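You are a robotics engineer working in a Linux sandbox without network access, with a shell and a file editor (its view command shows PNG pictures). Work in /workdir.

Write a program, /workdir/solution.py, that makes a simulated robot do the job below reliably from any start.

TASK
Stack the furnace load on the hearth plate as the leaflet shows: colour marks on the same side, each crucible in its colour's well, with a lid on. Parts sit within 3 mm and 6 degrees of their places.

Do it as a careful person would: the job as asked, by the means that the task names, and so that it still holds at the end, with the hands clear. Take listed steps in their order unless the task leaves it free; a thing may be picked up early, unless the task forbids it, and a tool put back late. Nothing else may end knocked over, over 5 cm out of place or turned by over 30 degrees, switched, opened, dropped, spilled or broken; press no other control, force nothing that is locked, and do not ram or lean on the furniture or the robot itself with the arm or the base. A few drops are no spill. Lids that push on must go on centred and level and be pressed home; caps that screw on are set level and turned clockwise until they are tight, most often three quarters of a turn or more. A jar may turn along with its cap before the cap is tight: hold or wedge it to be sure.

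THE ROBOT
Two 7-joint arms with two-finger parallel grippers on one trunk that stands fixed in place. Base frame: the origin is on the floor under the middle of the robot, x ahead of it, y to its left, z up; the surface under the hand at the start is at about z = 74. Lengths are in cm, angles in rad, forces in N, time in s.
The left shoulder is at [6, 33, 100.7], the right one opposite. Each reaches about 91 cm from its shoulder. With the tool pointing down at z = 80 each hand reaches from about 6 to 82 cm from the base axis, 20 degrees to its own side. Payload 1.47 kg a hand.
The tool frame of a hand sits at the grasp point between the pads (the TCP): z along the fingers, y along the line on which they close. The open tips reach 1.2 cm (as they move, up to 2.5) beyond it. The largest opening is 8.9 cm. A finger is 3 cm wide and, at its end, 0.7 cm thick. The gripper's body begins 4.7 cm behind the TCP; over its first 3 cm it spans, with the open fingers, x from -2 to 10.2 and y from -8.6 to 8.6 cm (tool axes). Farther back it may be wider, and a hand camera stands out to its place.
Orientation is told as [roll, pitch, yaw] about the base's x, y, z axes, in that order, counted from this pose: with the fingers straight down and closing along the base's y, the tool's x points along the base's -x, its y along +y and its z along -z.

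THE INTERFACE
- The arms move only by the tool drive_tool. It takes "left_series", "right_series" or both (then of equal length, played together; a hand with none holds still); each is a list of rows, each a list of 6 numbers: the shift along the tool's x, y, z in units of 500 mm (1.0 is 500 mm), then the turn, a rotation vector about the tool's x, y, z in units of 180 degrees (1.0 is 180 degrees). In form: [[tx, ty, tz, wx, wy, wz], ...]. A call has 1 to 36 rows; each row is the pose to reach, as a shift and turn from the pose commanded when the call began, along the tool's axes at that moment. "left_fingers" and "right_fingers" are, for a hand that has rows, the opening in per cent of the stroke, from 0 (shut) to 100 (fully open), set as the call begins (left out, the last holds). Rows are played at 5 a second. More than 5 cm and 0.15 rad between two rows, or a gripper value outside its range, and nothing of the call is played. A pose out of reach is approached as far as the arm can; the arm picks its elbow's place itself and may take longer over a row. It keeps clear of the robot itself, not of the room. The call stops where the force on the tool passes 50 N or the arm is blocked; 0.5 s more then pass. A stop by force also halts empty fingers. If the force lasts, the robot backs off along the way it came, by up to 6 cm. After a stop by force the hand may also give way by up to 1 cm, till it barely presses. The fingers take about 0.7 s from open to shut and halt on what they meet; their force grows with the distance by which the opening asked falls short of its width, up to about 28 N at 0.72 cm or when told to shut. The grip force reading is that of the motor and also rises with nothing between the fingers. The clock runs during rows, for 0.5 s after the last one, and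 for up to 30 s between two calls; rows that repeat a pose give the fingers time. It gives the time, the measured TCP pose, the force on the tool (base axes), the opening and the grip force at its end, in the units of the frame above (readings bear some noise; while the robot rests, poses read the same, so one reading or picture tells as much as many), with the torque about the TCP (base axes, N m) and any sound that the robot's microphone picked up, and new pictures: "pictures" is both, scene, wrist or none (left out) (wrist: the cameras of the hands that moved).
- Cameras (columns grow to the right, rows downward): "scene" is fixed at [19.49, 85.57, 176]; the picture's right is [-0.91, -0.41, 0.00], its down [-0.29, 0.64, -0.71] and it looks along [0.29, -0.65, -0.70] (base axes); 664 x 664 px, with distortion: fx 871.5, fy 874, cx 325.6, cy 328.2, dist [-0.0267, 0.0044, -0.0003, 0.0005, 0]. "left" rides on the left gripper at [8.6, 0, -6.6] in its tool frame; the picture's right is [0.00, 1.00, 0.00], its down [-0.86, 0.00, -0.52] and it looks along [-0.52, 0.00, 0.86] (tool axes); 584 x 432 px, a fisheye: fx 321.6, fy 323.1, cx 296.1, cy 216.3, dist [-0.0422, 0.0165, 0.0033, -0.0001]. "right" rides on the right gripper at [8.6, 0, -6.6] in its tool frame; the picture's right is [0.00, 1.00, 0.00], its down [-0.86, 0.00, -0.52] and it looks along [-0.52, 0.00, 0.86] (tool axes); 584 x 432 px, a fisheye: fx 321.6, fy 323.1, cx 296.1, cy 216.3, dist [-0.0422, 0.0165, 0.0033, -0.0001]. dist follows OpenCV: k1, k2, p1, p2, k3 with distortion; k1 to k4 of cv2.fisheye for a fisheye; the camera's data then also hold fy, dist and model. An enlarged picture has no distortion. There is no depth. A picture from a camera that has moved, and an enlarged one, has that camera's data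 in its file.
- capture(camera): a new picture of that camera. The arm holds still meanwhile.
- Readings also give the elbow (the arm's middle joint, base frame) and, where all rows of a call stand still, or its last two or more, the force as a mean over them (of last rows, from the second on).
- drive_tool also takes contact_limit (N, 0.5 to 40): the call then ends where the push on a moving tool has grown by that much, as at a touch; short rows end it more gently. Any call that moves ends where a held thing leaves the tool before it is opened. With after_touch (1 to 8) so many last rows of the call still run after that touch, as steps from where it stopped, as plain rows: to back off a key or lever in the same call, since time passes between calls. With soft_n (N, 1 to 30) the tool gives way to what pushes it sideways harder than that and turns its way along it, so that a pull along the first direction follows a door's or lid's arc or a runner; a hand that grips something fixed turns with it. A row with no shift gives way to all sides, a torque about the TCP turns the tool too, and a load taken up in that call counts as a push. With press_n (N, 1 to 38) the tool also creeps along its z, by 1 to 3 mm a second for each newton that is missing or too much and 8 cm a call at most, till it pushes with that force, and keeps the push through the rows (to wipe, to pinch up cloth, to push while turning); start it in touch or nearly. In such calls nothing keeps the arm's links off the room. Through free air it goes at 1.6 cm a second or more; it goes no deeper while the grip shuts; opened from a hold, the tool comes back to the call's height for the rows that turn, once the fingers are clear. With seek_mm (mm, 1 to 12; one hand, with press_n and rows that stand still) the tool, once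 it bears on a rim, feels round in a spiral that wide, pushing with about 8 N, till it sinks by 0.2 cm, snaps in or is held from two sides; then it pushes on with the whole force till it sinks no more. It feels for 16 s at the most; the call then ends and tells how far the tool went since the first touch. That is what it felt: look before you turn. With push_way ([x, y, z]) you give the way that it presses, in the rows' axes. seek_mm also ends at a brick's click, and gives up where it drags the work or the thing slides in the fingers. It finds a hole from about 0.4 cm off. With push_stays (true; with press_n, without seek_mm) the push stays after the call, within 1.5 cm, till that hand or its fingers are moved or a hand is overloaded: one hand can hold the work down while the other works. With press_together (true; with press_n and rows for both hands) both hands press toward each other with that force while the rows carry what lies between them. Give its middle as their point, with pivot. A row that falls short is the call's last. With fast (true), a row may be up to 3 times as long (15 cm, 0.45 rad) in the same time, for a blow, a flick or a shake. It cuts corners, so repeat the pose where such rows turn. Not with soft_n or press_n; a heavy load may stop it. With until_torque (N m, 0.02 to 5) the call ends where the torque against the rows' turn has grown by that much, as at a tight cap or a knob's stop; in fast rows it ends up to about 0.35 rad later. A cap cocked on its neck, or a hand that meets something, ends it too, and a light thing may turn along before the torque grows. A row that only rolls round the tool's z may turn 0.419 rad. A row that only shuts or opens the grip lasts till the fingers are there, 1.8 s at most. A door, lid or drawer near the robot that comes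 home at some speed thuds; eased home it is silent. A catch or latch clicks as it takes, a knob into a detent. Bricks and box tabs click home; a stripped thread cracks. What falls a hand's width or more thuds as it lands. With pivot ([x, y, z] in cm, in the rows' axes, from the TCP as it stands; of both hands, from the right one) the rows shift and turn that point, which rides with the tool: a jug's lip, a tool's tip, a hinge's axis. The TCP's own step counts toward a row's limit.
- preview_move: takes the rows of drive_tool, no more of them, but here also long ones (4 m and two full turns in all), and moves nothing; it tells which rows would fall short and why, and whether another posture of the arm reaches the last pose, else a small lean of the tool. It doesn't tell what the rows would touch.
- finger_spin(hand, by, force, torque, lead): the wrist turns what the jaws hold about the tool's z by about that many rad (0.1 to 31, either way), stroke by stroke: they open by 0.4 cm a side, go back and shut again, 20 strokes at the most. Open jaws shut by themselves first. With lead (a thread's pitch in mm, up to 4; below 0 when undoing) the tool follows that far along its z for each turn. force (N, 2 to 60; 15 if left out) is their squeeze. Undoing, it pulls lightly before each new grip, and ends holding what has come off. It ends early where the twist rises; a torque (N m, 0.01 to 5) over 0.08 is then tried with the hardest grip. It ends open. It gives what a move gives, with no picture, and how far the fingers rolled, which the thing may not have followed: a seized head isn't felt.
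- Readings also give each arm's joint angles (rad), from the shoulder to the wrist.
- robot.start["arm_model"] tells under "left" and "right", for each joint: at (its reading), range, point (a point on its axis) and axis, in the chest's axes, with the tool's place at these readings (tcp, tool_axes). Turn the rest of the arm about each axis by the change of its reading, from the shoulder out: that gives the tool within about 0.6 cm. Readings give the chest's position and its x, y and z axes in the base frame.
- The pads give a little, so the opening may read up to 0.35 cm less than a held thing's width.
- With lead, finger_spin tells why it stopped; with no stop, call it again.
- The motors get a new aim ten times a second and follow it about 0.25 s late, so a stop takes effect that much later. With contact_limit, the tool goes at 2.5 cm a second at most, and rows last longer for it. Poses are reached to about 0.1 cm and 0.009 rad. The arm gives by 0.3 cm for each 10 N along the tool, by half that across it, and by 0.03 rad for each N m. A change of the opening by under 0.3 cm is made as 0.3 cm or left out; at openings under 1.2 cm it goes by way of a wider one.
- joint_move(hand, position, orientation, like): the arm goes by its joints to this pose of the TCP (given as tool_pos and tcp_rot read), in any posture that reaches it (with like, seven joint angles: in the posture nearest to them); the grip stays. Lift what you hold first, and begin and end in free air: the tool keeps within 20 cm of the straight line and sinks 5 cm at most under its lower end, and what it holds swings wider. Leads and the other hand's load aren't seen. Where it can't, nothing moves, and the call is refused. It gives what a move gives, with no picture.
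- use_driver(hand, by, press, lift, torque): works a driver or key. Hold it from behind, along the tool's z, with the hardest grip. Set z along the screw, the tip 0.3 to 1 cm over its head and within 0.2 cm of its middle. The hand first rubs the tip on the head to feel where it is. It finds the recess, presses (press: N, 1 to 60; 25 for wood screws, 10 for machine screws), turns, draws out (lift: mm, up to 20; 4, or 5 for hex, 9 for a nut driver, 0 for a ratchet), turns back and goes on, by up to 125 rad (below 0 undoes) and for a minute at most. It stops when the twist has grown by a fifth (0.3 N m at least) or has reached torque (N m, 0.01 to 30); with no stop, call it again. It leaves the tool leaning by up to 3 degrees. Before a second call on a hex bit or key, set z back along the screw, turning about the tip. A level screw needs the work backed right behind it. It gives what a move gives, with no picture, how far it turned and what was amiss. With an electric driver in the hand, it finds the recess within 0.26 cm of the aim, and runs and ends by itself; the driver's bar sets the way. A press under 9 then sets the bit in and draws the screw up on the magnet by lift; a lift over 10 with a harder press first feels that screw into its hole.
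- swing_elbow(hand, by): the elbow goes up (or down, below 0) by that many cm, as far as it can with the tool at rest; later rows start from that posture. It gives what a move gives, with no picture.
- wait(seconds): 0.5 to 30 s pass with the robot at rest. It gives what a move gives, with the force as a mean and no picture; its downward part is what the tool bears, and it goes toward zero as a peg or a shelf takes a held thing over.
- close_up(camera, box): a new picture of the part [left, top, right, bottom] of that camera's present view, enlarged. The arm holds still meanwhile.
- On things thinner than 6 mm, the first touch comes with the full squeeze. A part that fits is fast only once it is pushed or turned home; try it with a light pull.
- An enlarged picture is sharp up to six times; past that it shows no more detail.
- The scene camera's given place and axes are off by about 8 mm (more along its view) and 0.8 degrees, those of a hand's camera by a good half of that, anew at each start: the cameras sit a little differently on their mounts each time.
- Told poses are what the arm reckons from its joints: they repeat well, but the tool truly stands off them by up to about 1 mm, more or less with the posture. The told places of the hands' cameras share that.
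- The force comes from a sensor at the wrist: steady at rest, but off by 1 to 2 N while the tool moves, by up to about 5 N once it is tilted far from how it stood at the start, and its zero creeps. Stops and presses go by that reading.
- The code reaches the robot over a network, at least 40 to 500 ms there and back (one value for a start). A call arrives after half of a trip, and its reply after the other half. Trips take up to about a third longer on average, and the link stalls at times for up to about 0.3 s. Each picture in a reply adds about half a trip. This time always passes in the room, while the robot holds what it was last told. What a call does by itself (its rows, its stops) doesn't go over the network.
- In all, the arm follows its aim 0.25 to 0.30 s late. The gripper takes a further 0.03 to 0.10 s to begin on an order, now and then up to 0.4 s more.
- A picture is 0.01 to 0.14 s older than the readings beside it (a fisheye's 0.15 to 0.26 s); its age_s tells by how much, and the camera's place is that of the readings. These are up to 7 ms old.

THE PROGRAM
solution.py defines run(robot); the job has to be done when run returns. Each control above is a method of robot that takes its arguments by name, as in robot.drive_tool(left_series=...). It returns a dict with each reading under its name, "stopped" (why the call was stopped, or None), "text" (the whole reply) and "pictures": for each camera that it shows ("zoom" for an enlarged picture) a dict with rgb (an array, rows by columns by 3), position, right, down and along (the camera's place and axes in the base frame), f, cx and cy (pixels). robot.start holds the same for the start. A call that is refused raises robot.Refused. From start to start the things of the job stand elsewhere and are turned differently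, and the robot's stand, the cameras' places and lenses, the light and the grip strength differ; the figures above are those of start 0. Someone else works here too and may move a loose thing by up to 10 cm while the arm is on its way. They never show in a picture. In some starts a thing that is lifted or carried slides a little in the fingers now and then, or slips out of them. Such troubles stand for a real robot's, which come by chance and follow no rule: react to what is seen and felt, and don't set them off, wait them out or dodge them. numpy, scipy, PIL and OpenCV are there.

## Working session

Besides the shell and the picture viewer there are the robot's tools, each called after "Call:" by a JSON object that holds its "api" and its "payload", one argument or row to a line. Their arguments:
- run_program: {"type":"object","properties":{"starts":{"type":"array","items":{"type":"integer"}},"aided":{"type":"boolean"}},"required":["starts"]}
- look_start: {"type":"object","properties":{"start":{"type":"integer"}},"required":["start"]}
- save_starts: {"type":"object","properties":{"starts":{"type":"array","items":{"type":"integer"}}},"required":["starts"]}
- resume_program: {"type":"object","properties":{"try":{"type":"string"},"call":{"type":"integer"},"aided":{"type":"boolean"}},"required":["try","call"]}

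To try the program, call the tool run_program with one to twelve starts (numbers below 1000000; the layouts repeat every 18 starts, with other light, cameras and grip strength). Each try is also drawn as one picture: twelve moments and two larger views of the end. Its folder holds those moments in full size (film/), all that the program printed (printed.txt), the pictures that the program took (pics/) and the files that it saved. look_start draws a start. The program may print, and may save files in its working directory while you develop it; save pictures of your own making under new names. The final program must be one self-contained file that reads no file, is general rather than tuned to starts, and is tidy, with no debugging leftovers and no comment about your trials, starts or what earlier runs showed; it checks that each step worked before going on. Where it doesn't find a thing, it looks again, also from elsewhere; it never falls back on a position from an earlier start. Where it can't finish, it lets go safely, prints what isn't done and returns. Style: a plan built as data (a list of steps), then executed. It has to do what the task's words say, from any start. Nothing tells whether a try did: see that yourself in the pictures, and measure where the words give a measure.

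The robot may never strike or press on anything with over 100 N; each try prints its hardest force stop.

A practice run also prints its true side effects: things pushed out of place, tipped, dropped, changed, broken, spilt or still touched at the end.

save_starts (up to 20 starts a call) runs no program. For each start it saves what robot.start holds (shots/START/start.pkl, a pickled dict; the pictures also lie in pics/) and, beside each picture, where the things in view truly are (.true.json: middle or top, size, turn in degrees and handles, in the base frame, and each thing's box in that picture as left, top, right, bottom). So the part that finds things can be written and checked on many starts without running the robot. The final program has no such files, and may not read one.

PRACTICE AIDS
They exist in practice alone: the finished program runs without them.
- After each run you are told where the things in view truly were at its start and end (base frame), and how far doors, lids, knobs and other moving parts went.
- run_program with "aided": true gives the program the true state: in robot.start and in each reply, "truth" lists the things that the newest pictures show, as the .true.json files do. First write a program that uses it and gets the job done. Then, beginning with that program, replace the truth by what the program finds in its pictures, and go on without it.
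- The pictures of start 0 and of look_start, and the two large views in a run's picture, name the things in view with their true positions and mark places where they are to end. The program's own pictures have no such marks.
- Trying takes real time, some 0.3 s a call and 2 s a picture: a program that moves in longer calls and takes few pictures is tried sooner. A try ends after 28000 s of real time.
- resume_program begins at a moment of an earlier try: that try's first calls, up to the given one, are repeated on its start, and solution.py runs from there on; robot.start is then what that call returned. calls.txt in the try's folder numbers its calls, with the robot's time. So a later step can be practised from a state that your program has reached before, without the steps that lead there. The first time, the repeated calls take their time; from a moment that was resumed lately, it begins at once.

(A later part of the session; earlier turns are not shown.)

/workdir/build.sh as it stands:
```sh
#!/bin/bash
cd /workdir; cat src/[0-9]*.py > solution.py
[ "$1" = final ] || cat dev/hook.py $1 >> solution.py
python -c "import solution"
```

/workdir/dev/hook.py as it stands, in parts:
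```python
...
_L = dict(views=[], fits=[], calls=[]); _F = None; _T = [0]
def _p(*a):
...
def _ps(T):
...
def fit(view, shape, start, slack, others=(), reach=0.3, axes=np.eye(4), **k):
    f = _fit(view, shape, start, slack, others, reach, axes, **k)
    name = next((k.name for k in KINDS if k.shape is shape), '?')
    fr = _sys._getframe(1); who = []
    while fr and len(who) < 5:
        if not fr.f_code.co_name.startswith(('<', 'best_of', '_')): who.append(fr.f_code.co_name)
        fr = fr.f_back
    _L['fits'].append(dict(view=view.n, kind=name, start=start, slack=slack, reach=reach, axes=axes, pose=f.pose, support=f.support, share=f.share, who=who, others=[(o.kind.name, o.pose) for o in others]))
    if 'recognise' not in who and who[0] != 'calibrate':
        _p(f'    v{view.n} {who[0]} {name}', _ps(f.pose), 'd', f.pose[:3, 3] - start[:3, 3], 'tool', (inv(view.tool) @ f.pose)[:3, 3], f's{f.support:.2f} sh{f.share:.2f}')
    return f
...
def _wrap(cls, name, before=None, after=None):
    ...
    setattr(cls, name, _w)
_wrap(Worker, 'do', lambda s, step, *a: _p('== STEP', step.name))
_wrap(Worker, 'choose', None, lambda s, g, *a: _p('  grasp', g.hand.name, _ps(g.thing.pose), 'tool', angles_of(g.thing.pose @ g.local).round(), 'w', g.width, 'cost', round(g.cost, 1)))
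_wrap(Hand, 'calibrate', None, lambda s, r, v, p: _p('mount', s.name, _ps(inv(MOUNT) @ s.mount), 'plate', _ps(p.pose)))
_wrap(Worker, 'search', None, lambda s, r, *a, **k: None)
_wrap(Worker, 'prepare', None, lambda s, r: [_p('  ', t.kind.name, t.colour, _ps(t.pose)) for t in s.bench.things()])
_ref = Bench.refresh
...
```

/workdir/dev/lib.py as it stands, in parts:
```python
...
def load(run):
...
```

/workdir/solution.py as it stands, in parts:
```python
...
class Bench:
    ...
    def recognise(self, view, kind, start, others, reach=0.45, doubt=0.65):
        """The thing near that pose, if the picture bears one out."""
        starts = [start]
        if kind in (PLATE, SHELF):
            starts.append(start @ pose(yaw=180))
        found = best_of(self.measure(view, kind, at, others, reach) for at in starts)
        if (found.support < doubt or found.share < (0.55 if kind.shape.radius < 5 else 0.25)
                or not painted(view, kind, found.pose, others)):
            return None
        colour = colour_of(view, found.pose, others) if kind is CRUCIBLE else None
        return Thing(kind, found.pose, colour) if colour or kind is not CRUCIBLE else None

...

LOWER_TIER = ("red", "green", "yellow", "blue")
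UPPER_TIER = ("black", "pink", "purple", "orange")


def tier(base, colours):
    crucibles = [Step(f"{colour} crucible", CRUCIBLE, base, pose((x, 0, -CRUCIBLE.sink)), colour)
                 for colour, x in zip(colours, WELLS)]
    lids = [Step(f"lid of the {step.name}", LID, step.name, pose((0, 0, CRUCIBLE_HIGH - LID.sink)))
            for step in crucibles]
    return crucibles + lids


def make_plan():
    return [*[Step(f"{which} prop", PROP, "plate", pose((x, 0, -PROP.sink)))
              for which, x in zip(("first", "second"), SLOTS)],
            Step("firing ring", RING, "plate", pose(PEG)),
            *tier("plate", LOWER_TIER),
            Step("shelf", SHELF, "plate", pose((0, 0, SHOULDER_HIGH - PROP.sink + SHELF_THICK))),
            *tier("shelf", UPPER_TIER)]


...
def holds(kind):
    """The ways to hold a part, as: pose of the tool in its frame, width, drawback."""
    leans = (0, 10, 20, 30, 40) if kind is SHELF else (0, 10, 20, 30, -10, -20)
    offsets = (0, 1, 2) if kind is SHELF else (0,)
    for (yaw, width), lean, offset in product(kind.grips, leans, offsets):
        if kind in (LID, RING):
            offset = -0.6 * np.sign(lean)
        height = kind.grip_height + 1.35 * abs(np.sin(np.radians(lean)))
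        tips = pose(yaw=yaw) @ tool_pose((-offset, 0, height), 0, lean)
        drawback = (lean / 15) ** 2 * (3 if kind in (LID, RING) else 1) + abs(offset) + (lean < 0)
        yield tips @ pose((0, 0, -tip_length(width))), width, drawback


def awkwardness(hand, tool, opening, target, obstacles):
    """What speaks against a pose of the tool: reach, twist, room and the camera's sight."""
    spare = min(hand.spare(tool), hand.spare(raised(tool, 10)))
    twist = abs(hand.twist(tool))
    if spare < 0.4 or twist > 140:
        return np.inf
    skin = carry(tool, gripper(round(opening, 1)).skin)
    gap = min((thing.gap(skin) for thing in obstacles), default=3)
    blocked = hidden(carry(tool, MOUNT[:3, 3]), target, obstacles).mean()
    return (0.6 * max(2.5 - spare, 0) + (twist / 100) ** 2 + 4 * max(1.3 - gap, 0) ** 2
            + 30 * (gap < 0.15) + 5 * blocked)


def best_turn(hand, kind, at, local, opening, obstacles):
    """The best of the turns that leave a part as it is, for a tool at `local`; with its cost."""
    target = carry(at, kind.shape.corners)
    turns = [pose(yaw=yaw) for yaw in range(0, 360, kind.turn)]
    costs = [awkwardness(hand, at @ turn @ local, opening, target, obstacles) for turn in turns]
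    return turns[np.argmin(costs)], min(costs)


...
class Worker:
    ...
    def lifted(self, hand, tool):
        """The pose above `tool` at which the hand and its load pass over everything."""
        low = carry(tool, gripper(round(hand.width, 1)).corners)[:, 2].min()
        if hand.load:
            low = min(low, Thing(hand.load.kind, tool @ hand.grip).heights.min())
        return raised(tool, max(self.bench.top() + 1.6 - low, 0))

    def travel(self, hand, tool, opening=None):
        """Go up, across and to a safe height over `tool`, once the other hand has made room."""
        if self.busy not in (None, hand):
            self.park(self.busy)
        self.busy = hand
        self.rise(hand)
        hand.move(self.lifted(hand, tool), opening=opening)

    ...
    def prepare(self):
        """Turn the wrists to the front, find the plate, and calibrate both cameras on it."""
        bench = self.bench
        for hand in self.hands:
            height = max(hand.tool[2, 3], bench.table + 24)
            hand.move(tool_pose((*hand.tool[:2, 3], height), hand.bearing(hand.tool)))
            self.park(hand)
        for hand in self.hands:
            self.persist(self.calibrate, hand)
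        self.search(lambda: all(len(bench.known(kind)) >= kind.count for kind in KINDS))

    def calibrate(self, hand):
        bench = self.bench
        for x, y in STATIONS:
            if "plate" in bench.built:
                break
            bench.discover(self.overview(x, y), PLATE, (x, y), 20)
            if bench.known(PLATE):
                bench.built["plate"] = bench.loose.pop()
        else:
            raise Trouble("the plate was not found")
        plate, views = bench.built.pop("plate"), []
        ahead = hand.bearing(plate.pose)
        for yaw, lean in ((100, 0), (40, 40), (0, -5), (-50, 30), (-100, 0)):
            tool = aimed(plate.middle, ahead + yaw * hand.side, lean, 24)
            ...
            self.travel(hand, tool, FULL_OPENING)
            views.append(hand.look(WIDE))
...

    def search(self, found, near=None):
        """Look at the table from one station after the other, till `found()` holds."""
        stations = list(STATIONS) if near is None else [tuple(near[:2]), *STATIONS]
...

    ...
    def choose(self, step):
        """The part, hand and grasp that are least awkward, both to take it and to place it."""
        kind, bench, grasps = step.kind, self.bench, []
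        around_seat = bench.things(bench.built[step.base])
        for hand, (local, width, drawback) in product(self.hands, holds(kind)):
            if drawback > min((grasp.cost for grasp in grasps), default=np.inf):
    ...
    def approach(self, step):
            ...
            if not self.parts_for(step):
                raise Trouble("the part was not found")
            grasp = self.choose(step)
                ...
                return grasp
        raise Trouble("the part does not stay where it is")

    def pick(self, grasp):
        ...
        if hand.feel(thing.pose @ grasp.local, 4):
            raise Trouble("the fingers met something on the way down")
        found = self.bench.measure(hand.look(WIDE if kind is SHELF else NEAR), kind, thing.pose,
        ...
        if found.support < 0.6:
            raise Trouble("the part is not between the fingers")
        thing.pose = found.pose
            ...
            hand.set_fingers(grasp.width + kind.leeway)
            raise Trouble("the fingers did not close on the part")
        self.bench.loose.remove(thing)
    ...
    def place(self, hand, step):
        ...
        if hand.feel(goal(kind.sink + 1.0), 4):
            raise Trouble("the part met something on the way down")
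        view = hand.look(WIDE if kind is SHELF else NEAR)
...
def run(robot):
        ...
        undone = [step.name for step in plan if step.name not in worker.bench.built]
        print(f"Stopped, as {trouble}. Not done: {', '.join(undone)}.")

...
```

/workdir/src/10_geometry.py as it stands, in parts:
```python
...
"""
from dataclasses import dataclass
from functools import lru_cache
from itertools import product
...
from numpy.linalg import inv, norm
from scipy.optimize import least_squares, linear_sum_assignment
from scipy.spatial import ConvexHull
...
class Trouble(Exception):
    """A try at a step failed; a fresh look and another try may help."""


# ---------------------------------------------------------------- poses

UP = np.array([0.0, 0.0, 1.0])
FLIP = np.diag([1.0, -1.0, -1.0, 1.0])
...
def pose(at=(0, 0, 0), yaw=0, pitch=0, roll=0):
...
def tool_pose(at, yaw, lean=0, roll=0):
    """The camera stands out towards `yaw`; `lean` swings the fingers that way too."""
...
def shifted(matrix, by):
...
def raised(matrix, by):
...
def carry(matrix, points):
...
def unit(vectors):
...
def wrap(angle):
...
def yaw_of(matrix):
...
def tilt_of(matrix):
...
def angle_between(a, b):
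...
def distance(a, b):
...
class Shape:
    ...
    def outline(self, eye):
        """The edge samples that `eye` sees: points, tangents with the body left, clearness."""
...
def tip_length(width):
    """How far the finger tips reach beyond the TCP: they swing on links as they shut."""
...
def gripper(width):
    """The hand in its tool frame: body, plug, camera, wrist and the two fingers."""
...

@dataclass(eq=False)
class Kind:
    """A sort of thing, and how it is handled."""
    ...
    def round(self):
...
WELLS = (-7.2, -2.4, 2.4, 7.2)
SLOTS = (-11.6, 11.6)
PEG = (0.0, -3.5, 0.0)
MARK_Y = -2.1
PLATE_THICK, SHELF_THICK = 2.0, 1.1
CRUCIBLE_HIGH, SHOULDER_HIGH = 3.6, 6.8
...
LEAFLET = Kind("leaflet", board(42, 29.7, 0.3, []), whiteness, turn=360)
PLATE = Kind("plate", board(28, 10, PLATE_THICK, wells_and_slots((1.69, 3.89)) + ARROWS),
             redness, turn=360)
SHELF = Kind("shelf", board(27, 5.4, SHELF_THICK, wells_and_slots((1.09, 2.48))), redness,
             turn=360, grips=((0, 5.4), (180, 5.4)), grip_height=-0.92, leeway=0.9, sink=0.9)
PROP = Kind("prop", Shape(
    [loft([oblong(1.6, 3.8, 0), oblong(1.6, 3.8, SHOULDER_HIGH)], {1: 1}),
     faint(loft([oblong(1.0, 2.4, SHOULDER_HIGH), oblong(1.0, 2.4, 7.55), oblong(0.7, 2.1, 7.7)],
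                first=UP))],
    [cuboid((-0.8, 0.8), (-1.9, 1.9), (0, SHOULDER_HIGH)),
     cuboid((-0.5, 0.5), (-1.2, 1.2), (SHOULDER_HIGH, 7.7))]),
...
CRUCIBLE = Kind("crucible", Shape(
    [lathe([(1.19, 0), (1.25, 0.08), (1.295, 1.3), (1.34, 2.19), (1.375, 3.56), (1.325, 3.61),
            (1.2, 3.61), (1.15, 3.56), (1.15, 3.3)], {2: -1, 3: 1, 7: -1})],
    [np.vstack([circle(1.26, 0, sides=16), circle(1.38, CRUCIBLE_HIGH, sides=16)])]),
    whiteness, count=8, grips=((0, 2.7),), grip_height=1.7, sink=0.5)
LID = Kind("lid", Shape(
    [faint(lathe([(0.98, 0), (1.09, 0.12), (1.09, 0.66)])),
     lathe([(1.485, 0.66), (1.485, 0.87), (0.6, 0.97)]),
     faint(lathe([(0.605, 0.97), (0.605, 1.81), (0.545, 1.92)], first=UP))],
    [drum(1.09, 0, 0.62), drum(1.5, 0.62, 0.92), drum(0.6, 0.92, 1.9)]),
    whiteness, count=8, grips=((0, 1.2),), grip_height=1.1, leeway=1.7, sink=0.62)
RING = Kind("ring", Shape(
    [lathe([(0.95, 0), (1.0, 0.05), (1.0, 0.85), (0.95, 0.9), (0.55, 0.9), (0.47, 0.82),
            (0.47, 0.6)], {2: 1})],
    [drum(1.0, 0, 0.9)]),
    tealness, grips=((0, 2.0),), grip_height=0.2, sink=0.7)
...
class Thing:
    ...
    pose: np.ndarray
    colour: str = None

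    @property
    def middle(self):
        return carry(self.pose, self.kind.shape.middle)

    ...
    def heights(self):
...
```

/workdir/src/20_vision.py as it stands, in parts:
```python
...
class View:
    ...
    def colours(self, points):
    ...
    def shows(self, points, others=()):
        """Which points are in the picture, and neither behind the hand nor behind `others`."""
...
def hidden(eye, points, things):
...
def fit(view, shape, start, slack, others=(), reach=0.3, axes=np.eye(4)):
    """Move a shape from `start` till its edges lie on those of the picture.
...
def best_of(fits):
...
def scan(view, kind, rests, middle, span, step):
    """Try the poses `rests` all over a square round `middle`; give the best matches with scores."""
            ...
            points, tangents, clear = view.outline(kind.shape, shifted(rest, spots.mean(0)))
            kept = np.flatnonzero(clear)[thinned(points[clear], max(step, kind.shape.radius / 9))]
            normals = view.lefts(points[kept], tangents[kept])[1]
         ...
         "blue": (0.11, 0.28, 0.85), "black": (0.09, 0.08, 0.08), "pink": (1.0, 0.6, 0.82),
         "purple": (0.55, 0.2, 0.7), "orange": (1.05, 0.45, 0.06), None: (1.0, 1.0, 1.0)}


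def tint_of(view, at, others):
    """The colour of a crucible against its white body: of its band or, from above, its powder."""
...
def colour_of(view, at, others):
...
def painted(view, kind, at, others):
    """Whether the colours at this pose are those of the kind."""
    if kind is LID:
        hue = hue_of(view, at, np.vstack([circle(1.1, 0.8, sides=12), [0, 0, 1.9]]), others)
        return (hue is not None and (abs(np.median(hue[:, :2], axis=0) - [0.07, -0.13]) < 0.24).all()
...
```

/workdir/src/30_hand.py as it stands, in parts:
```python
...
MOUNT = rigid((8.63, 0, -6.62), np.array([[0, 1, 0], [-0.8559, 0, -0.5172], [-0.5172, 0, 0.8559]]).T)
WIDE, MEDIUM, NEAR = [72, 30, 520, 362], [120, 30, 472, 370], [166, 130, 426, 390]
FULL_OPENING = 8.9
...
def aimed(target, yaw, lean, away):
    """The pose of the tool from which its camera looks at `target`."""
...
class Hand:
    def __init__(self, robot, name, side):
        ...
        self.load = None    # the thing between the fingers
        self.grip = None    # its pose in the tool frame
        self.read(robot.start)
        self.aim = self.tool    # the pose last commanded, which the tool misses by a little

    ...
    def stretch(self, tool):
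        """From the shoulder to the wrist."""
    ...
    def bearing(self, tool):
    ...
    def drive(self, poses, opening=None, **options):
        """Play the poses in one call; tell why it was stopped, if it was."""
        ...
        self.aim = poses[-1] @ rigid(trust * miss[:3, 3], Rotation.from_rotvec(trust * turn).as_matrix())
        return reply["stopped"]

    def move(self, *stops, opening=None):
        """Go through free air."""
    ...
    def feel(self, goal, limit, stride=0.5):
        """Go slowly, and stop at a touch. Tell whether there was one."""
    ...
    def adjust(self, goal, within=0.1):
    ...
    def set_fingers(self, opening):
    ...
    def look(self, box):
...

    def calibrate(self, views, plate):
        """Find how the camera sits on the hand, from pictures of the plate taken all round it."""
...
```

```bash
cd /workdir; python - <<'E'
import re
def sub(f,a,b,n=1):
    s=open(f).read(); assert a in s,(f,a); open(f,'w').write(s.replace(a,b) if n==0 else s.replace(a,b,n))
g='src/10_geometry.py'
sub(g,'from dataclasses import dataclass\n','from collections import Counter\nfrom dataclasses import dataclass\n')
sub(g,'from scipy.optimize import least_squares, linear_sum_assignment','from scipy.optimize import least_squares')
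sub(g,'SLOTS = (-11.6, 11.6)\n','LOWER_TIER = ("red", "green", "yellow", "blue")\nUPPER_TIER = ("black", "pink", "purple", "orange")\nSLOTS = (-11.6, 11.6)\n')
v='src/20_vision.py'
sub(v,'''            kept = np.flatnonzero(clear)[''','''            if clear.sum() < 12:
                continue
            kept = np.flatnonzero(clear)[''')
sub(v,'''def tint_of(''','''MARK_TINTS = {"red": (0.95, 0.42, 0.52), "green": (0.35, 0.82, 0.63), "yellow": (1.2, 1.28, 0.5),
              "blue": (0.42, 0.65, 1.77), "black": (0.32, 0.36, 0.5), "pink": (1.08, 0.95, 1.6),
              "purple": (0.66, 0.47, 1.47), "orange": (1.14, 0.85, 0.57), None: (1.0, 1.0, 1.0)}


def marked(view, at, colours, others):
    """Whether a board at this pose shows these colour marks, as far as they are in sight."""
    marks, bare = (carry(at, [(x - aside * np.sign(x), MARK_Y, 0) for x in WELLS])
                   for aside in (0, 1.5))
    shown = view.shows(marks, others) & view.shows(bare, others)
    read = [min((*colours, None), key=lambda name: norm(np.log(tint / MARK_TINTS[name])))
            for tint in view.colours(marks) / view.colours(bare)]
    return 2 * (shown & np.equal(read, colours, dtype=object).astype(bool)).sum() >= shown.sum()


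def tint_of(''')
sub(v,'''(1.0, 1.0, 1.0)}


MARK_TINTS''','''(1.0, 1.0, 1.0)}
MARK_TINTS''')
sub(v,'''    return 2 * (shown & np.equal(read, colours, dtype=object).astype(bool)).sum() >= shown.sum()''',
'''    right = [name == colour for name, colour in zip(read, colours)]
    return 2 * (shown & right).sum() >= shown.sum()''')
sub(v,'''    if kind is LID:
        hue''','''    if kind in (PLATE, SHELF):
        return marked(view, at, LOWER_TIER if kind is PLATE else UPPER_TIER, others)
    if kind is LID:
        hue''')
sub(g,'''    colour: str = None

    @property
    def middle''','''    colour: str = None
    misses: int = 0     # how often the fingers have failed to take it

    @property
    def middle''')
h='src/30_hand.py'
sub(h,'''        self.grip = None    # its pose in the tool frame
''','''        self.grip = None    # its pose in the tool frame
        self.span = 0       # the opening at which it was taken
''')
sub(h,'''        return reply["stopped"]
''','''        if self.load and self.width < self.span - 0.45:
            self.load = None
            raise Dropped("the part slipped out of the fingers")
        return reply["stopped"]
''')
sub(g,'''another try may help."""
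''','''another try may help."""


class Dropped(Trouble):
    """The load has left the fingers."""
''')
E
cat > src/40_bench.py <<'E'


# ---------------------------------------------------------------- what stands where

PARTS = (SHELF, LEAFLET, PROP, CRUCIBLE, LID, RING)
LEAFLET_SLOPE, TRAY_FLOOR = 60, 0.4
LEVEL, TIPPY = (1, 1, 0.25, 0.01, 0.01, 8), (1, 1, 0.25, 10, 10, 0.01)


def upright(at):
    return pose(at[:3, 3], yaw_of(at))


class Bench:
    """The things as they were last seen."""

    def __init__(self):
        self.table = 74.0
        self.loose = []
        self.built = {}     # the plate and what has been put on it, by name

    def things(self, *but):
        return [thing for thing in [*self.built.values(), *self.loose] if thing not in but]

    def known(self, kind):
        return [thing for thing in self.things() if thing.kind is kind]

    def top(self):
        return max([self.table + 8.1] + [thing.heights.max() for thing in self.things()
                                         if thing.kind is not LEAFLET])

    def seat(self, place):
        return self.built[place.base].pose @ place.seat

    def move_plate(self, to):
        """What stands on the plate moves along with it."""
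        change = upright(to) @ inv(self.built["plate"].pose)
        for thing in self.built.values():
            thing.pose = change @ thing.pose

    def rests(self, kind):
        """The poses in which a thing may stand, over the origin of the table."""
        if kind is LEAFLET:
            return [pose((0, 0, 0.2), yaw, 0, LEAFLET_SLOPE) @ pose((0, 14.85, 0))
                    for yaw in range(-110, -65, 5)]
        height = -kind.shape.corners[:, 2].min() + (0 if kind is PLATE else TRAY_FLOOR * 0.7)
        yaws = [0] if kind.round else range(0, 180, 15 if kind is PROP else 5)
        return [pose((0, 0, height), yaw) for yaw in yaws]

    def find_plate(self, view, middle):
        """Look for the plate where it was, then all round `middle`; tell whether it is there."""
        plate = self.built.get("plate")
        matches = scan(view, PLATE, self.rests(PLATE), np.r_[middle, self.table], 20, 0.7)
        starts = [start @ pose(yaw=turn) for _, start in matches[:3] for turn in (0, 180)]
        fits = []
        for start in starts + [plate.pose] if plate else starts:
            riders = [Thing(thing.kind, start @ inv(plate.pose) @ thing.pose)
                      for thing in self.built.values() if thing is not plate]
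            found = fit(view, PLATE.shape, start, LEVEL, riders, reach=1)
            if found.support > 0.65 and found.share > 0.25 and painted(view, PLATE, found.pose, riders):
                if not riders or angle_between(found.pose, plate.pose) < 90:
                    fits.append(found)
        if fits:
            self.built.setdefault("plate", Thing(PLATE, np.eye(4)))
            self.move_plate(best_of(fits).pose)
        return bool(fits)

    def measure(self, view, kind, start, others, reach=0.45):
        """Fit a thing that stands free; it is taken as level unless it clearly tilts."""
        if kind is LEAFLET:
            return fit(view, kind.shape, start, (2, 2, 0.5, 3, 3, 5), others, reach)
        found = fit(view, kind.shape, upright(start), LEVEL, others, reach)
        if kind.round:
            tipped = best_of(fit(view, kind.shape, at, TIPPY, others, reach)
                             for at in (start, found.pose))
            if tilt_of(tipped.pose) > 5 and tipped.support > found.support + 0.03:
                found = tipped
        thing = Thing(kind, found.pose)
        ray = view.eye - thing.middle
        found.pose = shifted(found.pose, ray / ray[2] * max(self.table - thing.heights.min(), 0))
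        return found

    def recognise(self, view, kind, start, others, reach=0.45, doubt=0.65):
        """The thing near that pose, if the picture bears one out."""
        starts = [start, start @ pose(yaw=180)] if kind is SHELF else [start]
        fits = [self.measure(view, kind, at, others, reach) for at in starts]
        found = best_of(found for found in fits if painted(view, kind, found.pose, others))
        if found.support < doubt or found.share < (0.55 if kind.shape.radius < 5 else 0.25):
            return None
        colour = colour_of(view, found.pose, others) if kind is CRUCIBLE else None
        return Thing(kind, found.pose, colour) if colour or kind is not CRUCIBLE else None

    def discover(self, view, kind, middle, span):
        """Add the things of a kind that the picture shows round `middle` and that are new."""
        step = 0.25 if kind.round else 0.3 if kind is PROP else 0.7
        matches = scan(view, kind, self.rests(kind), np.r_[middle[:2], self.table], span, step)
        for score, start in matches[:4 + 3 * kind.count]:
            others = self.things()
            core = carry(start, kind.shape.middle[None])
            if any(other.gap(core) < 0.5 for other in others):
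                continue
            doubt = 0.75 if kind is CRUCIBLE else max(1.4 - score, 0.7)
            if doubt < 1 and (thing := self.recognise(view, kind, start, others, 1.5 * step, doubt)):
                if kind.count == 1 or thing.colour:
                    if any(old.kind is kind and old.colour == thing.colour
                           for old in self.built.values()):
                        continue
                    self.loose = [old for old in self.loose
                                  if (old.kind, old.colour) != (kind, thing.colour)]
                self.loose.append(thing)
                if kind.count == 1:
                    break

    def refresh(self, view, middle, span):
        """Correct, drop and add loose things round `middle`, as the picture shows them."""
        for thing in [thing for thing in self.loose if thing.kind is not LEAFLET]:
            others = self.things(thing)
            points = view.outline(thing.kind.shape, thing.pose)[0]
            if (norm((thing.middle - middle)[:2]) > span
                    or view.shows(points, others).sum() <= len(points) * (0.4 if thing.kind is SHELF else 0.8)):
                continue
            if seen := self.recognise(view, thing.kind, thing.pose, others):
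                thing.pose, thing.colour = seen.pose, seen.colour
            else:
                self.loose.remove(thing)
        for kind in PARTS:
            if kind.round or len(self.known(kind)) < kind.count:
                self.discover(view, kind, middle, span)

    def sits(self, view, place):
        """Whether the picture shows a part in its place; None where too little of it is in sight."""
        thing = self.built[place.name]
        others = self.things(thing)
        found = fit(view, thing.kind.shape, thing.pose, (1, 1, 0.15, 5, 5, 3), others)
        if found.share < 0.35:
            return None
        thing.pose = found.pose
        miss = inv(self.seat(place)) @ found.pose
        askew = 0 if thing.kind.round else abs(wrap(2 * yaw_of(miss))) / 2
        if (found.support < 0.6 or norm(miss[:2, 3]) > 0.3 or abs(miss[2, 3]) > 0.33
                or max(tilt_of(miss), askew) > (1.5 if thing.kind is SHELF else 5.5)):
            return False
        thing.pose = pose((*found.pose[:2, 3], self.seat(place)[2, 3]), yaw_of(found.pose))
        return True

    def spare_place(self, kind):
        """A free spot on the table, between the plate and the robot."""
        plate = self.built["plate"].pose
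        front = -12 * np.sign(plate[0, 1])
        height = -PLATE_THICK - kind.shape.corners[:, 2].min()
        places = [Place("spare part", kind, "plate", pose((x, front, height))) for x in (0, 5, -5, 10, -10)]
        return max(places, key=lambda place: min(
            thing.gap(carry(self.seat(place), kind.shape.skin)) for thing in self.things()))
E
cat > src/50_work.py <<'E'


# ---------------------------------------------------------------- the plan

@dataclass
class Place:
    """Where a part belongs: on `base`, at the pose `seat` in the frame of that base."""
    name: str
    kind: Kind
    base: str
    seat: np.ndarray
    colour: str = None

    def takes(self, thing):
        return thing.kind is self.kind and thing.colour == self.colour


@dataclass
class Step:
    name: str
    action: str     # a method of Worker
    arguments: tuple = ()


FIND_PLATE = "find the plate"


def tier(base, colours):
    crucibles = [Place(f"{colour} crucible", CRUCIBLE, base, pose((x, 0, -CRUCIBLE.sink)), colour)
                 for colour, x in zip(colours, WELLS)]
    lids = [Place(f"lid of the {place.name}", LID, place.name, pose((0, 0, CRUCIBLE_HIGH - LID.sink)))
            for place in crucibles]
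    return crucibles + lids


def make_plan():
    props = [Place(f"{which} prop", PROP, "plate", pose((x, 0, -PROP.sink)))
             for which, x in zip(("first", "second"), SLOTS)]
    ring = Place("firing ring", RING, "plate", pose(PEG))
    shelf = Place("shelf", SHELF, "plate", pose((0, 0, SHOULDER_HIGH - PROP.sink + SHELF_THICK)))
    lower, upper = [*props, ring, *tier("plate", LOWER_TIER)], [shelf, *tier("shelf", UPPER_TIER)]
    return [Step("turn the wrists to the front", "unfold"),
            Step(FIND_PLATE, "survey"),
            Step("calibrate the left camera", "calibrate", (0,)),
            Step("calibrate the right camera", "calibrate", (1,)),
            Step("find the parts", "take_stock"),
            *[Step(place.name, "put", (place,)) for place in lower],
            Step("inspect the lower tier", "survey"),
            *[Step(place.name, "put", (place,)) for place in upper],
            Step("inspect the upper tier", "survey"),
            Step("take the hands away", "withdraw")]


# ---------------------------------------------------------------- choosing grasps

COLLIDES = 30   # the cost of a pose at which the hand would touch something


@dataclass
class Grasp:
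    hand: Hand
    thing: Thing
    local: np.ndarray   # the pose of the tool in the frame of the thing
    width: float
    cost: float

    @property
    def tool(self):
        return self.thing.pose @ self.local


def holds(kind):
    """The ways to hold a part, as: pose of the tool in its frame, width, drawback."""
    leans = (0, 10, 20, 30, 40) if kind is SHELF else (0, 10, 20, 30, -10, -20)
    offsets = (0, 1, 2) if kind is SHELF else (0,)
    for (yaw, width), lean, offset in product(kind.grips, leans, offsets):
        if kind in (LID, RING):
            offset = -0.6 * np.sign(lean)
        height = kind.grip_height + 1.35 * abs(np.sin(np.radians(lean)))
        tips = pose(yaw=yaw) @ tool_pose((-offset, 0, height), 0, lean)
        drawback = (lean / 15) ** 2 * (3 if kind in (LID, RING) else 1) + abs(offset) + (lean < 0)
        yield tips @ pose((0, 0, -tip_length(width))), width, drawback


def awkwardness(hand, tool, opening, target, obstacles):
    """What speaks against a pose of the tool: reach, twist, room and the camera's sight."""
    spare = min(hand.spare(tool), hand.spare(raised(tool, 10)))
    twist = abs(hand.twist(tool))
    if spare < 0.4 or twist > 140:
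        return np.inf
    skin = carry(tool, gripper(round(opening, 1)).skin)
    gap = min((thing.gap(skin) for thing in obstacles), default=3)
    blocked = hidden(carry(tool, MOUNT[:3, 3]), target, obstacles).mean()
    return (0.6 * max(2.5 - spare, 0) + (twist / 100) ** 2 + 4 * max(1.3 - gap, 0) ** 2
            + COLLIDES * (gap < 0.15) + 5 * blocked)


def best_turn(hand, kind, at, local, opening, obstacles, shunned=()):
    """The best of the turns that leave a part as it is, for a tool at `local`; with its cost.

    Poses of the tool like those in `shunned` cost more.
    """
    target = carry(at, kind.shape.corners)
    turns = [pose(yaw=yaw) for yaw in range(0, 360, kind.turn)]
    costs = [awkwardness(hand, tool, opening, target, obstacles)
             + 3 * sum(distance(tool, bad) < 2 and angle_between(tool, bad) < 25 for bad in shunned)
             for tool in (at @ turn @ local for turn in turns)]
    return turns[np.argmin(costs)], min(costs)


# ---------------------------------------------------------------- the work

STATIONS = ((60, 0), (60, 28), (60, -30), (50, 14), (50, -14), (62, 44), (62, -46), (68, 14),
            (68, -16), (45, 36), (45, -36))
TRIES = 8
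TOUCH = 4   # N


class Worker:
    def __init__(self, robot):
        self.robot = robot
        self.hands = [Hand(robot, "left", 1), Hand(robot, "right", -1)]
        self.bench = Bench()
        self.busy = None    # the hand that is not parked
        self.done = set()   # the names of the steps that have worked
        self.places = []    # the places that have been filled
        self.shunned = []   # poses of a tool at which something went wrong
        self.offers = 0     # how often the load has been brought to its place

    def execute(self, plan):
        """Always do the first step that is not done; a look may find one undone again."""
        failures = Counter()
        while step := next((step for step in plan if step.name not in self.done), None):
            try:
                getattr(self, step.action)(*step.arguments)
                self.done.add(step.name)
            except (Trouble, self.robot.Refused) as trouble:
                print(f"{step.name}: {trouble}")
                failures[step.name] += 1
                if failures[step.name] == TRIES:
                    raise

    # moving about

    def lifted(self, hand, tool):
        """The pose above `tool` at which the hand and its load pass over everything."""
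        low = carry(tool, gripper(round(hand.width, 1)).corners)[:, 2].min()
        if hand.load:
            low = min(low, Thing(hand.load.kind, tool @ hand.grip).heights.min())
        return raised(tool, max(self.bench.top() + 1.6 - low, 0))

    def travel(self, hand, tool, opening=None):
        """Go up, across and to a safe height over `tool`, once the other hand has made room."""
        if self.busy is not hand:
            self.withdraw()
        self.busy = hand
        self.rise(hand)
        hand.move(self.lifted(hand, tool), opening=opening)

    def rise(self, hand):
        above = self.lifted(hand, hand.aim)
        if distance(above, hand.aim) > 0.3:
            hand.move(above)

    def park(self, hand):
        self.rise(hand)
        hand.move(tool_pose((40, 46 * hand.side, self.bench.table + 24), 20 * hand.side))

    def withdraw(self):
        if self.busy:
            self.park(self.busy)
        self.busy = None

    def unfold(self):
        for hand in self.hands:
            height = max(hand.tool[2, 3], self.bench.table + 24)
            hand.move(tool_pose((*hand.tool[:2, 3], height), hand.bearing(hand.tool)))
            self.park(hand)

    # looking round

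    def free_hand(self, y):
        """An empty hand with which to look at something that far to the left."""
        return min(self.hands, key=lambda hand: 100 * bool(hand.load) - hand.side * np.clip(y, -40, 40)
                   - 16 * (hand is self.busy))

    def look_at(self, hand, target, yaw, lean, away, box=WIDE):
        tool = aimed(target, yaw, lean, away)
        lack = max(2 - hand.spare(tool), 0)
        self.travel(hand, shifted(tool, -lack * unit(hand.stretch(tool) * [1, 1, 0])), FULL_OPENING)
        return hand.look(box)

    def overview(self, x, y):
        return self.look_at(self.free_hand(y), (min(x, 66), y, self.bench.table), 0, 31, 32)

    def survey(self):
        """Find the plate, and make sure that what has been put on it still sits right."""
        bench = self.bench
        stations = [thing.middle[:2] for thing in bench.known(PLATE)] + list(STATIONS)
        if not any(bench.find_plate(self.overview(*spot), spot) for spot in stations):
            raise Trouble("the plate was not found")
        places = [place for place in self.places if not self.covered(place)]
        if places:
            middle = np.mean([bench.seat(place)[:3, 3] for place in places], axis=0)
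            view = self.look_at(self.free_hand(middle[1]), middle, 0, 0, 24)
            for place in places:
                if bench.sits(view, place) is False:
                    self.confirm(place)

    def covered(self, place):
        """Whether something has been put on or over that place."""
        later = self.places[self.places.index(place) + 1:]
        return any(other.base == place.name or other.kind is SHELF for other in later)

    def confirm(self, place):
        """Look at a doubtful part from other sides. If it does not sit, it has to be put anew."""
        bench, thing = self.bench, self.bench.built[place.name]
        hand, large = self.free_hand(thing.middle[1]), thing.kind is SHELF
        for yaw in (-40, 40):
            view = self.look_at(hand, thing.middle, hand.bearing(thing.pose) + yaw, 10,
                                24 if large else 16, WIDE if large else MEDIUM)
            if bench.sits(view, place):
                return
        self.places.remove(place)
        self.done.discard(place.name)
        bench.loose.append(bench.built.pop(place.name))
        raise Trouble(f"the {place.name} does not sit right")

    def calibrate(self, index):
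        hand, bench = self.hands[index], self.bench
        plate = bench.built["plate"]
        views = [self.look_at(hand, plate.middle, hand.bearing(plate.pose) + yaw * hand.side, lean, 24)
                 for yaw, lean in ((100, 0), (40, 40), (0, -5), (-50, 30), (-100, 0))]
        self.done.discard(FIND_PLATE)
        hand.calibrate(views, plate)
        self.done.add(FIND_PLATE)
        bench.table = plate.pose[2, 3] - PLATE_THICK

    def search(self, found, *near):
        """Look at the table from one station after the other, till `found()` holds."""
        for x, y, *_ in (*near, *STATIONS):
            if found():
                break
            self.bench.refresh(self.overview(x, y), np.array([min(x, 66) + 4, y, 0]), 24)

    def take_stock(self):
        self.search(lambda: all(len(self.bench.known(kind)) >= kind.count for kind in PARTS))

    # picking

    def parts_for(self, place):
        return [thing for thing in self.bench.loose if place.takes(thing)]

    def placing(self, hand, place, local, width):
        """How best to turn a part that is held at `local` in its place, and what that costs."""
        bench = self.bench
        return best_turn(hand, place.kind, bench.seat(place), local, width + 0.8,
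                         bench.things(bench.built[place.base]))

    def choose(self, place):
        """The part, hand and grasp that are least awkward, both to take it and to place it.

        Where no grasp will do for both, one that gets the part to a spare place is chosen.
        """
        kind, bench, grasps = place.kind, self.bench, []
        for goal, detour in ((place, 0), (bench.spare_place(kind), COLLIDES - 5)):
            for hand, (local, width, drawback) in product(self.hands, holds(kind)):
                cost = detour + drawback
                if cost > min((grasp.cost for grasp in grasps), default=np.inf):
                    continue
                cost += self.placing(hand, goal, local, width)[1]
                for thing in self.parts_for(place) if cost < np.inf else ():
                    turn, taking = best_turn(hand, kind, thing.pose, local, width + kind.leeway,
                                             bench.things(thing), self.shunned)
                    way = distance(thing.pose, bench.seat(place))
                    grasps.append(Grasp(hand, thing, turn @ local, width,
                                        cost + taking + way / 15 + 2 * thing.misses))
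        best = min(grasps, key=lambda grasp: grasp.cost, default=None)
        if best is None or best.cost == np.inf:
            raise Trouble("no hand can reach the part")
        return best

    def approach(self, place):
        """Bring a hand over a part for the place, and make sure that it still stands there."""
        bench = self.bench
        for _ in range(TRIES):
            near = [self.busy.tool[:3, 3]] if self.busy else []
            self.search(lambda: self.parts_for(place), *near)
            if not self.parts_for(place):
                raise Trouble("the part was not found")
            grasp = self.choose(place)
            hand, thing, middle = grasp.hand, grasp.thing, grasp.thing.middle
            self.travel(hand, grasp.tool, grasp.width + thing.kind.leeway)
            before = {other: other.pose for other in bench.loose}
            bench.refresh(hand.look(WIDE if thing.kind is SHELF else MEDIUM), middle, 14)
            if thing in self.parts_for(place) and all(
                    other in before and distance(other.pose, before[other]) < 0.7
                    for other in bench.loose if norm(other.middle - middle) < 9):
                return grasp
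        raise Trouble("the part does not stay where it is")

    def pick(self, grasp):
        hand, thing, kind = grasp.hand, grasp.thing, grasp.thing.kind
        thing.misses += 1
        self.shunned.append(grasp.tool)
        hand.adjust(self.lifted(hand, grasp.tool), 0.3)
        if hand.feel(raised(grasp.tool, 0.7), TOUCH):
            raise Trouble("the fingers met something on the way down")
        found = self.bench.measure(hand.look(WIDE if kind is SHELF else NEAR), kind, thing.pose,
                                   self.bench.things(thing))
        if found.support < 0.7:
            raise Trouble("the part is not between the fingers")
        thing.pose = found.pose
        hand.feel(grasp.tool, TOUCH)
        if distance(hand.tool, grasp.tool) > 0.35:
            raise Trouble("the fingers do not get round the part")
        hand.set_fingers(0)
        if abs(hand.width - grasp.width) > 0.45:
            hand.set_fingers(grasp.width + kind.leeway)
            raise Trouble("the fingers did not close on the part")
        self.bench.loose.remove(thing)
        hand.load, hand.grip, hand.span = thing, inv(hand.tool) @ thing.pose, hand.width
        hand.grip[1, 3] -= carry(hand.grip, kind.shape.middle)[1]
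        thing.misses, self.shunned, self.offers = 0, [], 0

    # placing

    def sight_load(self, hand, view):
        """Measure how the load lies in the fingers, where it may have slid and swung."""
        shape, slack = hand.load.kind.shape, np.array([0.2, 0.1, 0.1, 0.5, 2, 0.5])
        found = fit(view, shape, hand.load.pose, slack, axes=hand.tool)
        if found.support < 0.85:
            pads = pose((0, 0, tip_length(hand.width) - 0.8))
            starts = [hand.tool @ pads @ pose((x, 0, z), 0, swing) @ inv(pads) @ hand.grip
                      for x, z, swing in product((0, -0.4, 0.4), (0, 0.4, 0.8, 1.2), (0, -12, 12))]
            slid = best_of(fit(view, shape, start, 2 * slack, axes=hand.tool) for start in starts)
            if slid.support > found.support + 0.05:
                found = fit(view, shape, slid.pose, slack, axes=hand.tool)
        if found.support < 0.6:
            raise Trouble("the part does not show in the fingers")
        hand.load.pose, hand.grip = found.pose, inv(hand.tool) @ found.pose

    def sight_base(self, hand, view, place):
        base = self.bench.built[place.base]
        others = self.bench.things(base) + [hand.load]
        found = fit(view, base.kind.shape, base.pose, (1, 1, 0.1, 0.01, 0.01, 2), others)
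        if found.share < 0.12:
            return
        if found.support < 0.45:
            self.done.discard(FIND_PLATE)
            raise Trouble(f"the {place.base} is not where it was")
        if base.kind is PLATE:
            self.bench.move_plate(found.pose)
        else:
            base.pose = found.pose

    def lower(self, hand, place):
        """Bring the load into its place, and let go once it is felt to be home."""
        kind, bench = place.kind, self.bench
        large = kind is SHELF

        def goal(height=0.0):
            return raised(bench.seat(place) @ turn @ inv(hand.grip), height)

        for _ in range(2):
            turn, cost = self.placing(hand, place, inv(hand.grip), hand.width)
            if cost > COLLIDES:
                raise Trouble("the part cannot be placed as it is held")
            grip = hand.grip
            self.travel(hand, shifted(goal(), [-7 * large, 0, 0]))
            view = hand.look(WIDE if large else MEDIUM)
            self.sight_load(hand, view)
            self.sight_base(hand, view, place)
            if angle_between(grip, hand.grip) < 5:
                break
        hand.adjust(self.lifted(hand, goal()), 0.3)
        if hand.feel(goal(kind.sink + 1.0), TOUCH):
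            raise Trouble("the part met something on the way down")
        view = hand.look(WIDE if large else NEAR)
        self.sight_load(hand, view)
        if not large:
            self.sight_base(hand, view, place)
        hand.move(goal(kind.sink + 0.4))
        hand.feel(goal(-0.3), TOUCH, stride=0.2)
        if hand.tool[2, 3] > goal(0.5 * kind.sink)[2, 3]:
            hand.drive([hand.aim] * 3, press_n=8, seek_mm=3, push_way=list(-hand.tool[2, :3]))
        if hand.tool[2, 3] > goal(0.6 * kind.sink)[2, 3]:
            raise Trouble("the part does not go into its place")
        return self.let_go(hand)

    def let_go(self, hand):
        thing, hand.load = hand.load, None
        self.bench.loose.append(thing)
        hand.set_fingers(hand.width + 0.8)
        hand.move(raised(hand.aim, 5))
        return thing

    def set_aside(self, hand):
        """Stand the load on the table, by feel."""
        spare = self.bench.spare_place(hand.load.kind)
        turn, _ = self.placing(hand, spare, inv(hand.grip), hand.width)
        goal = self.bench.seat(spare) @ turn @ inv(hand.grip)
        self.travel(hand, goal)
        if not hand.feel(raised(goal, 1), TOUCH):
            hand.feel(raised(goal, -1), TOUCH, stride=0.2)
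        self.let_go(hand)

    def put(self, place):
        hand = next((hand for hand in self.hands if hand.load), None)
        try:
            if hand and (self.offers >= 2 or not place.takes(hand.load)):
                self.set_aside(hand)
            if not (hand and hand.load):
                grasp = self.approach(place)
                self.pick(grasp)
                hand = grasp.hand
            self.offers += 1
            thing = self.lower(hand, place)
        except Dropped:
            self.search(lambda: len(self.bench.known(place.kind)) >= place.kind.count, self.busy.tool[:3, 3])
            raise
        self.bench.loose.remove(thing)
        self.bench.built[place.name] = thing
        self.places.append(place)
        if not self.bench.sits(hand.look(WIDE if thing.kind is SHELF else NEAR), place):
            self.confirm(place)

    def give_up(self):
        """Put down what is held, and take the hands away."""
        for hand in self.hands:
            if hand.load:
                self.set_aside(hand)
        self.withdraw()


def run(robot):
    worker, plan = Worker(robot), make_plan()
    try:
        worker.execute(plan)
    except (Trouble, robot.Refused):
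        print("Not done:", ", ".join(step.name for step in plan if step.name not in worker.done))
        worker.give_up()
E
sed -i 's/^@dataclass\nclass Place/XX/' src/50_work.py; python - <<'E'
f='/workdir/src/50_work.py'; s=open(f).read()
s=s.replace('@dataclass\nclass Place','@dataclass(eq=False)\nclass Place'); open(f,'w').write(s)
f='/workdir/dev/hook.py'; s=open(f).read()
s=s.replace("_wrap(Worker, 'do', lambda s, step, *a: _p('== STEP', step.name))","""_wrap(Worker, 'put', lambda s, step, *a: _p('== STEP', step.name))
_wrap(Worker, 'survey', lambda s: _p('== SURVEY'), lambda s, r: _p('  plate', _ps(s.bench.built['plate'].pose)))
_wrap(Worker, 'calibrate'); _wrap(Worker, 'take_stock')
_wrap(Worker, 'set_aside', lambda s, h: _p('!! set aside'))
_wrap(Worker, 'confirm', lambda s, h: _p('!! confirm', h.name))
_wrap(Bench, 'sits', None, lambda s, r, v, p: _p('  SITS', p.name, r, _ps(inv(s.seat(p)) @ _L['fits'][-1]['pose']), 's%.2f sh%.2f' % (_L['fits'][-1]['support'], _L['fits'][-1]['share'])))
_lg = Worker.let_go
def _let_go(s, hand):
    l = _sys._getframe(1).f_locals
    if 'place' in l: _p('  SHORT', l['place'].name, (hand.tool - l['goal']())[:3, 3])
    return _lg(s, hand)
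Worker.let_go = _let_go""")
s=s.replace("_wrap(Worker, 'search', None, lambda s, r, *a, **k: None)\n","").replace("_wrap(Worker, 'prepare', None","_wrap(Worker, 'take_stock', None")
s=s.replace("if 'recognise' not in who and who[0] != 'calibrate':","if 'recognise' not in who and who[0] not in ('calibrate', 'find_plate', 'sits') and (who[0] != 'sight_load' or slack[0] < .3) and (who[0] != 'measure' or slack == LEVEL):")
open(f,'w').write(s)
E
./build.sh; cat dev/t14.py | head -50
```

```text
from lib import *
import collections
S=collections.defaultdict(list)
for run in sys.argv[1:]:
    L=load(run)
    for i,m in enumerate(L['views']):
        F=[f for f in L['fits'] if f['view']==i and 'refresh' in f['who']]
        if not F or i<14 or i>50:continue
        v=L['view'](i)
        known=max((others(f) for f in F),key=len)+[Thing(KN[f['kind']],f['pose']) for f in F if 'discover' not in f['who'] and f['support']>.7]
        mid=np.r_[v.tool[:2,3],74.2];b=Bench();b.table=74.2
        for kind in(CRUCIBLE,LID,RING,PROP):
            step=.25 if kind.round else .3
            for sc,p in scan(v,kind,b.rests(kind),mid,14,step)[:4+3*kind.count]:
                same=[t for t in known if t.kind is kind and distance(t.pose,p)<1]
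                oth=[t for t in known if t not in same]
                if not same and any(o.gap(carry(p,kind.shape.middle[None]))<.5 for o in oth):continue
                f=b.measure(v,kind,p,oth,1.5*step)
                if f.share>.55 and f.support>.6:
                    S[kind.name,bool(same)].append((round(float(sc),2),round(float(f.support),2),round(float(f.share),2),bool(painted(v,kind,f.pose,oth)) and (kind is not CRUCIBLE or colour_of(v,f.pose,oth)),run[-1]+'/'+str(i),tuple(p[:2,3].round().astype(int).tolist())))
for k,l in sorted(S.items()):
    l.sort(key=lambda x:x[1]+x[0],reverse=not k[1]);print(k,len(l));print('  ',l[:8]);print('   unpainted' if k[1] else '   painted',[x for x in l if bool(x[3])!=k[1]][:5])
```

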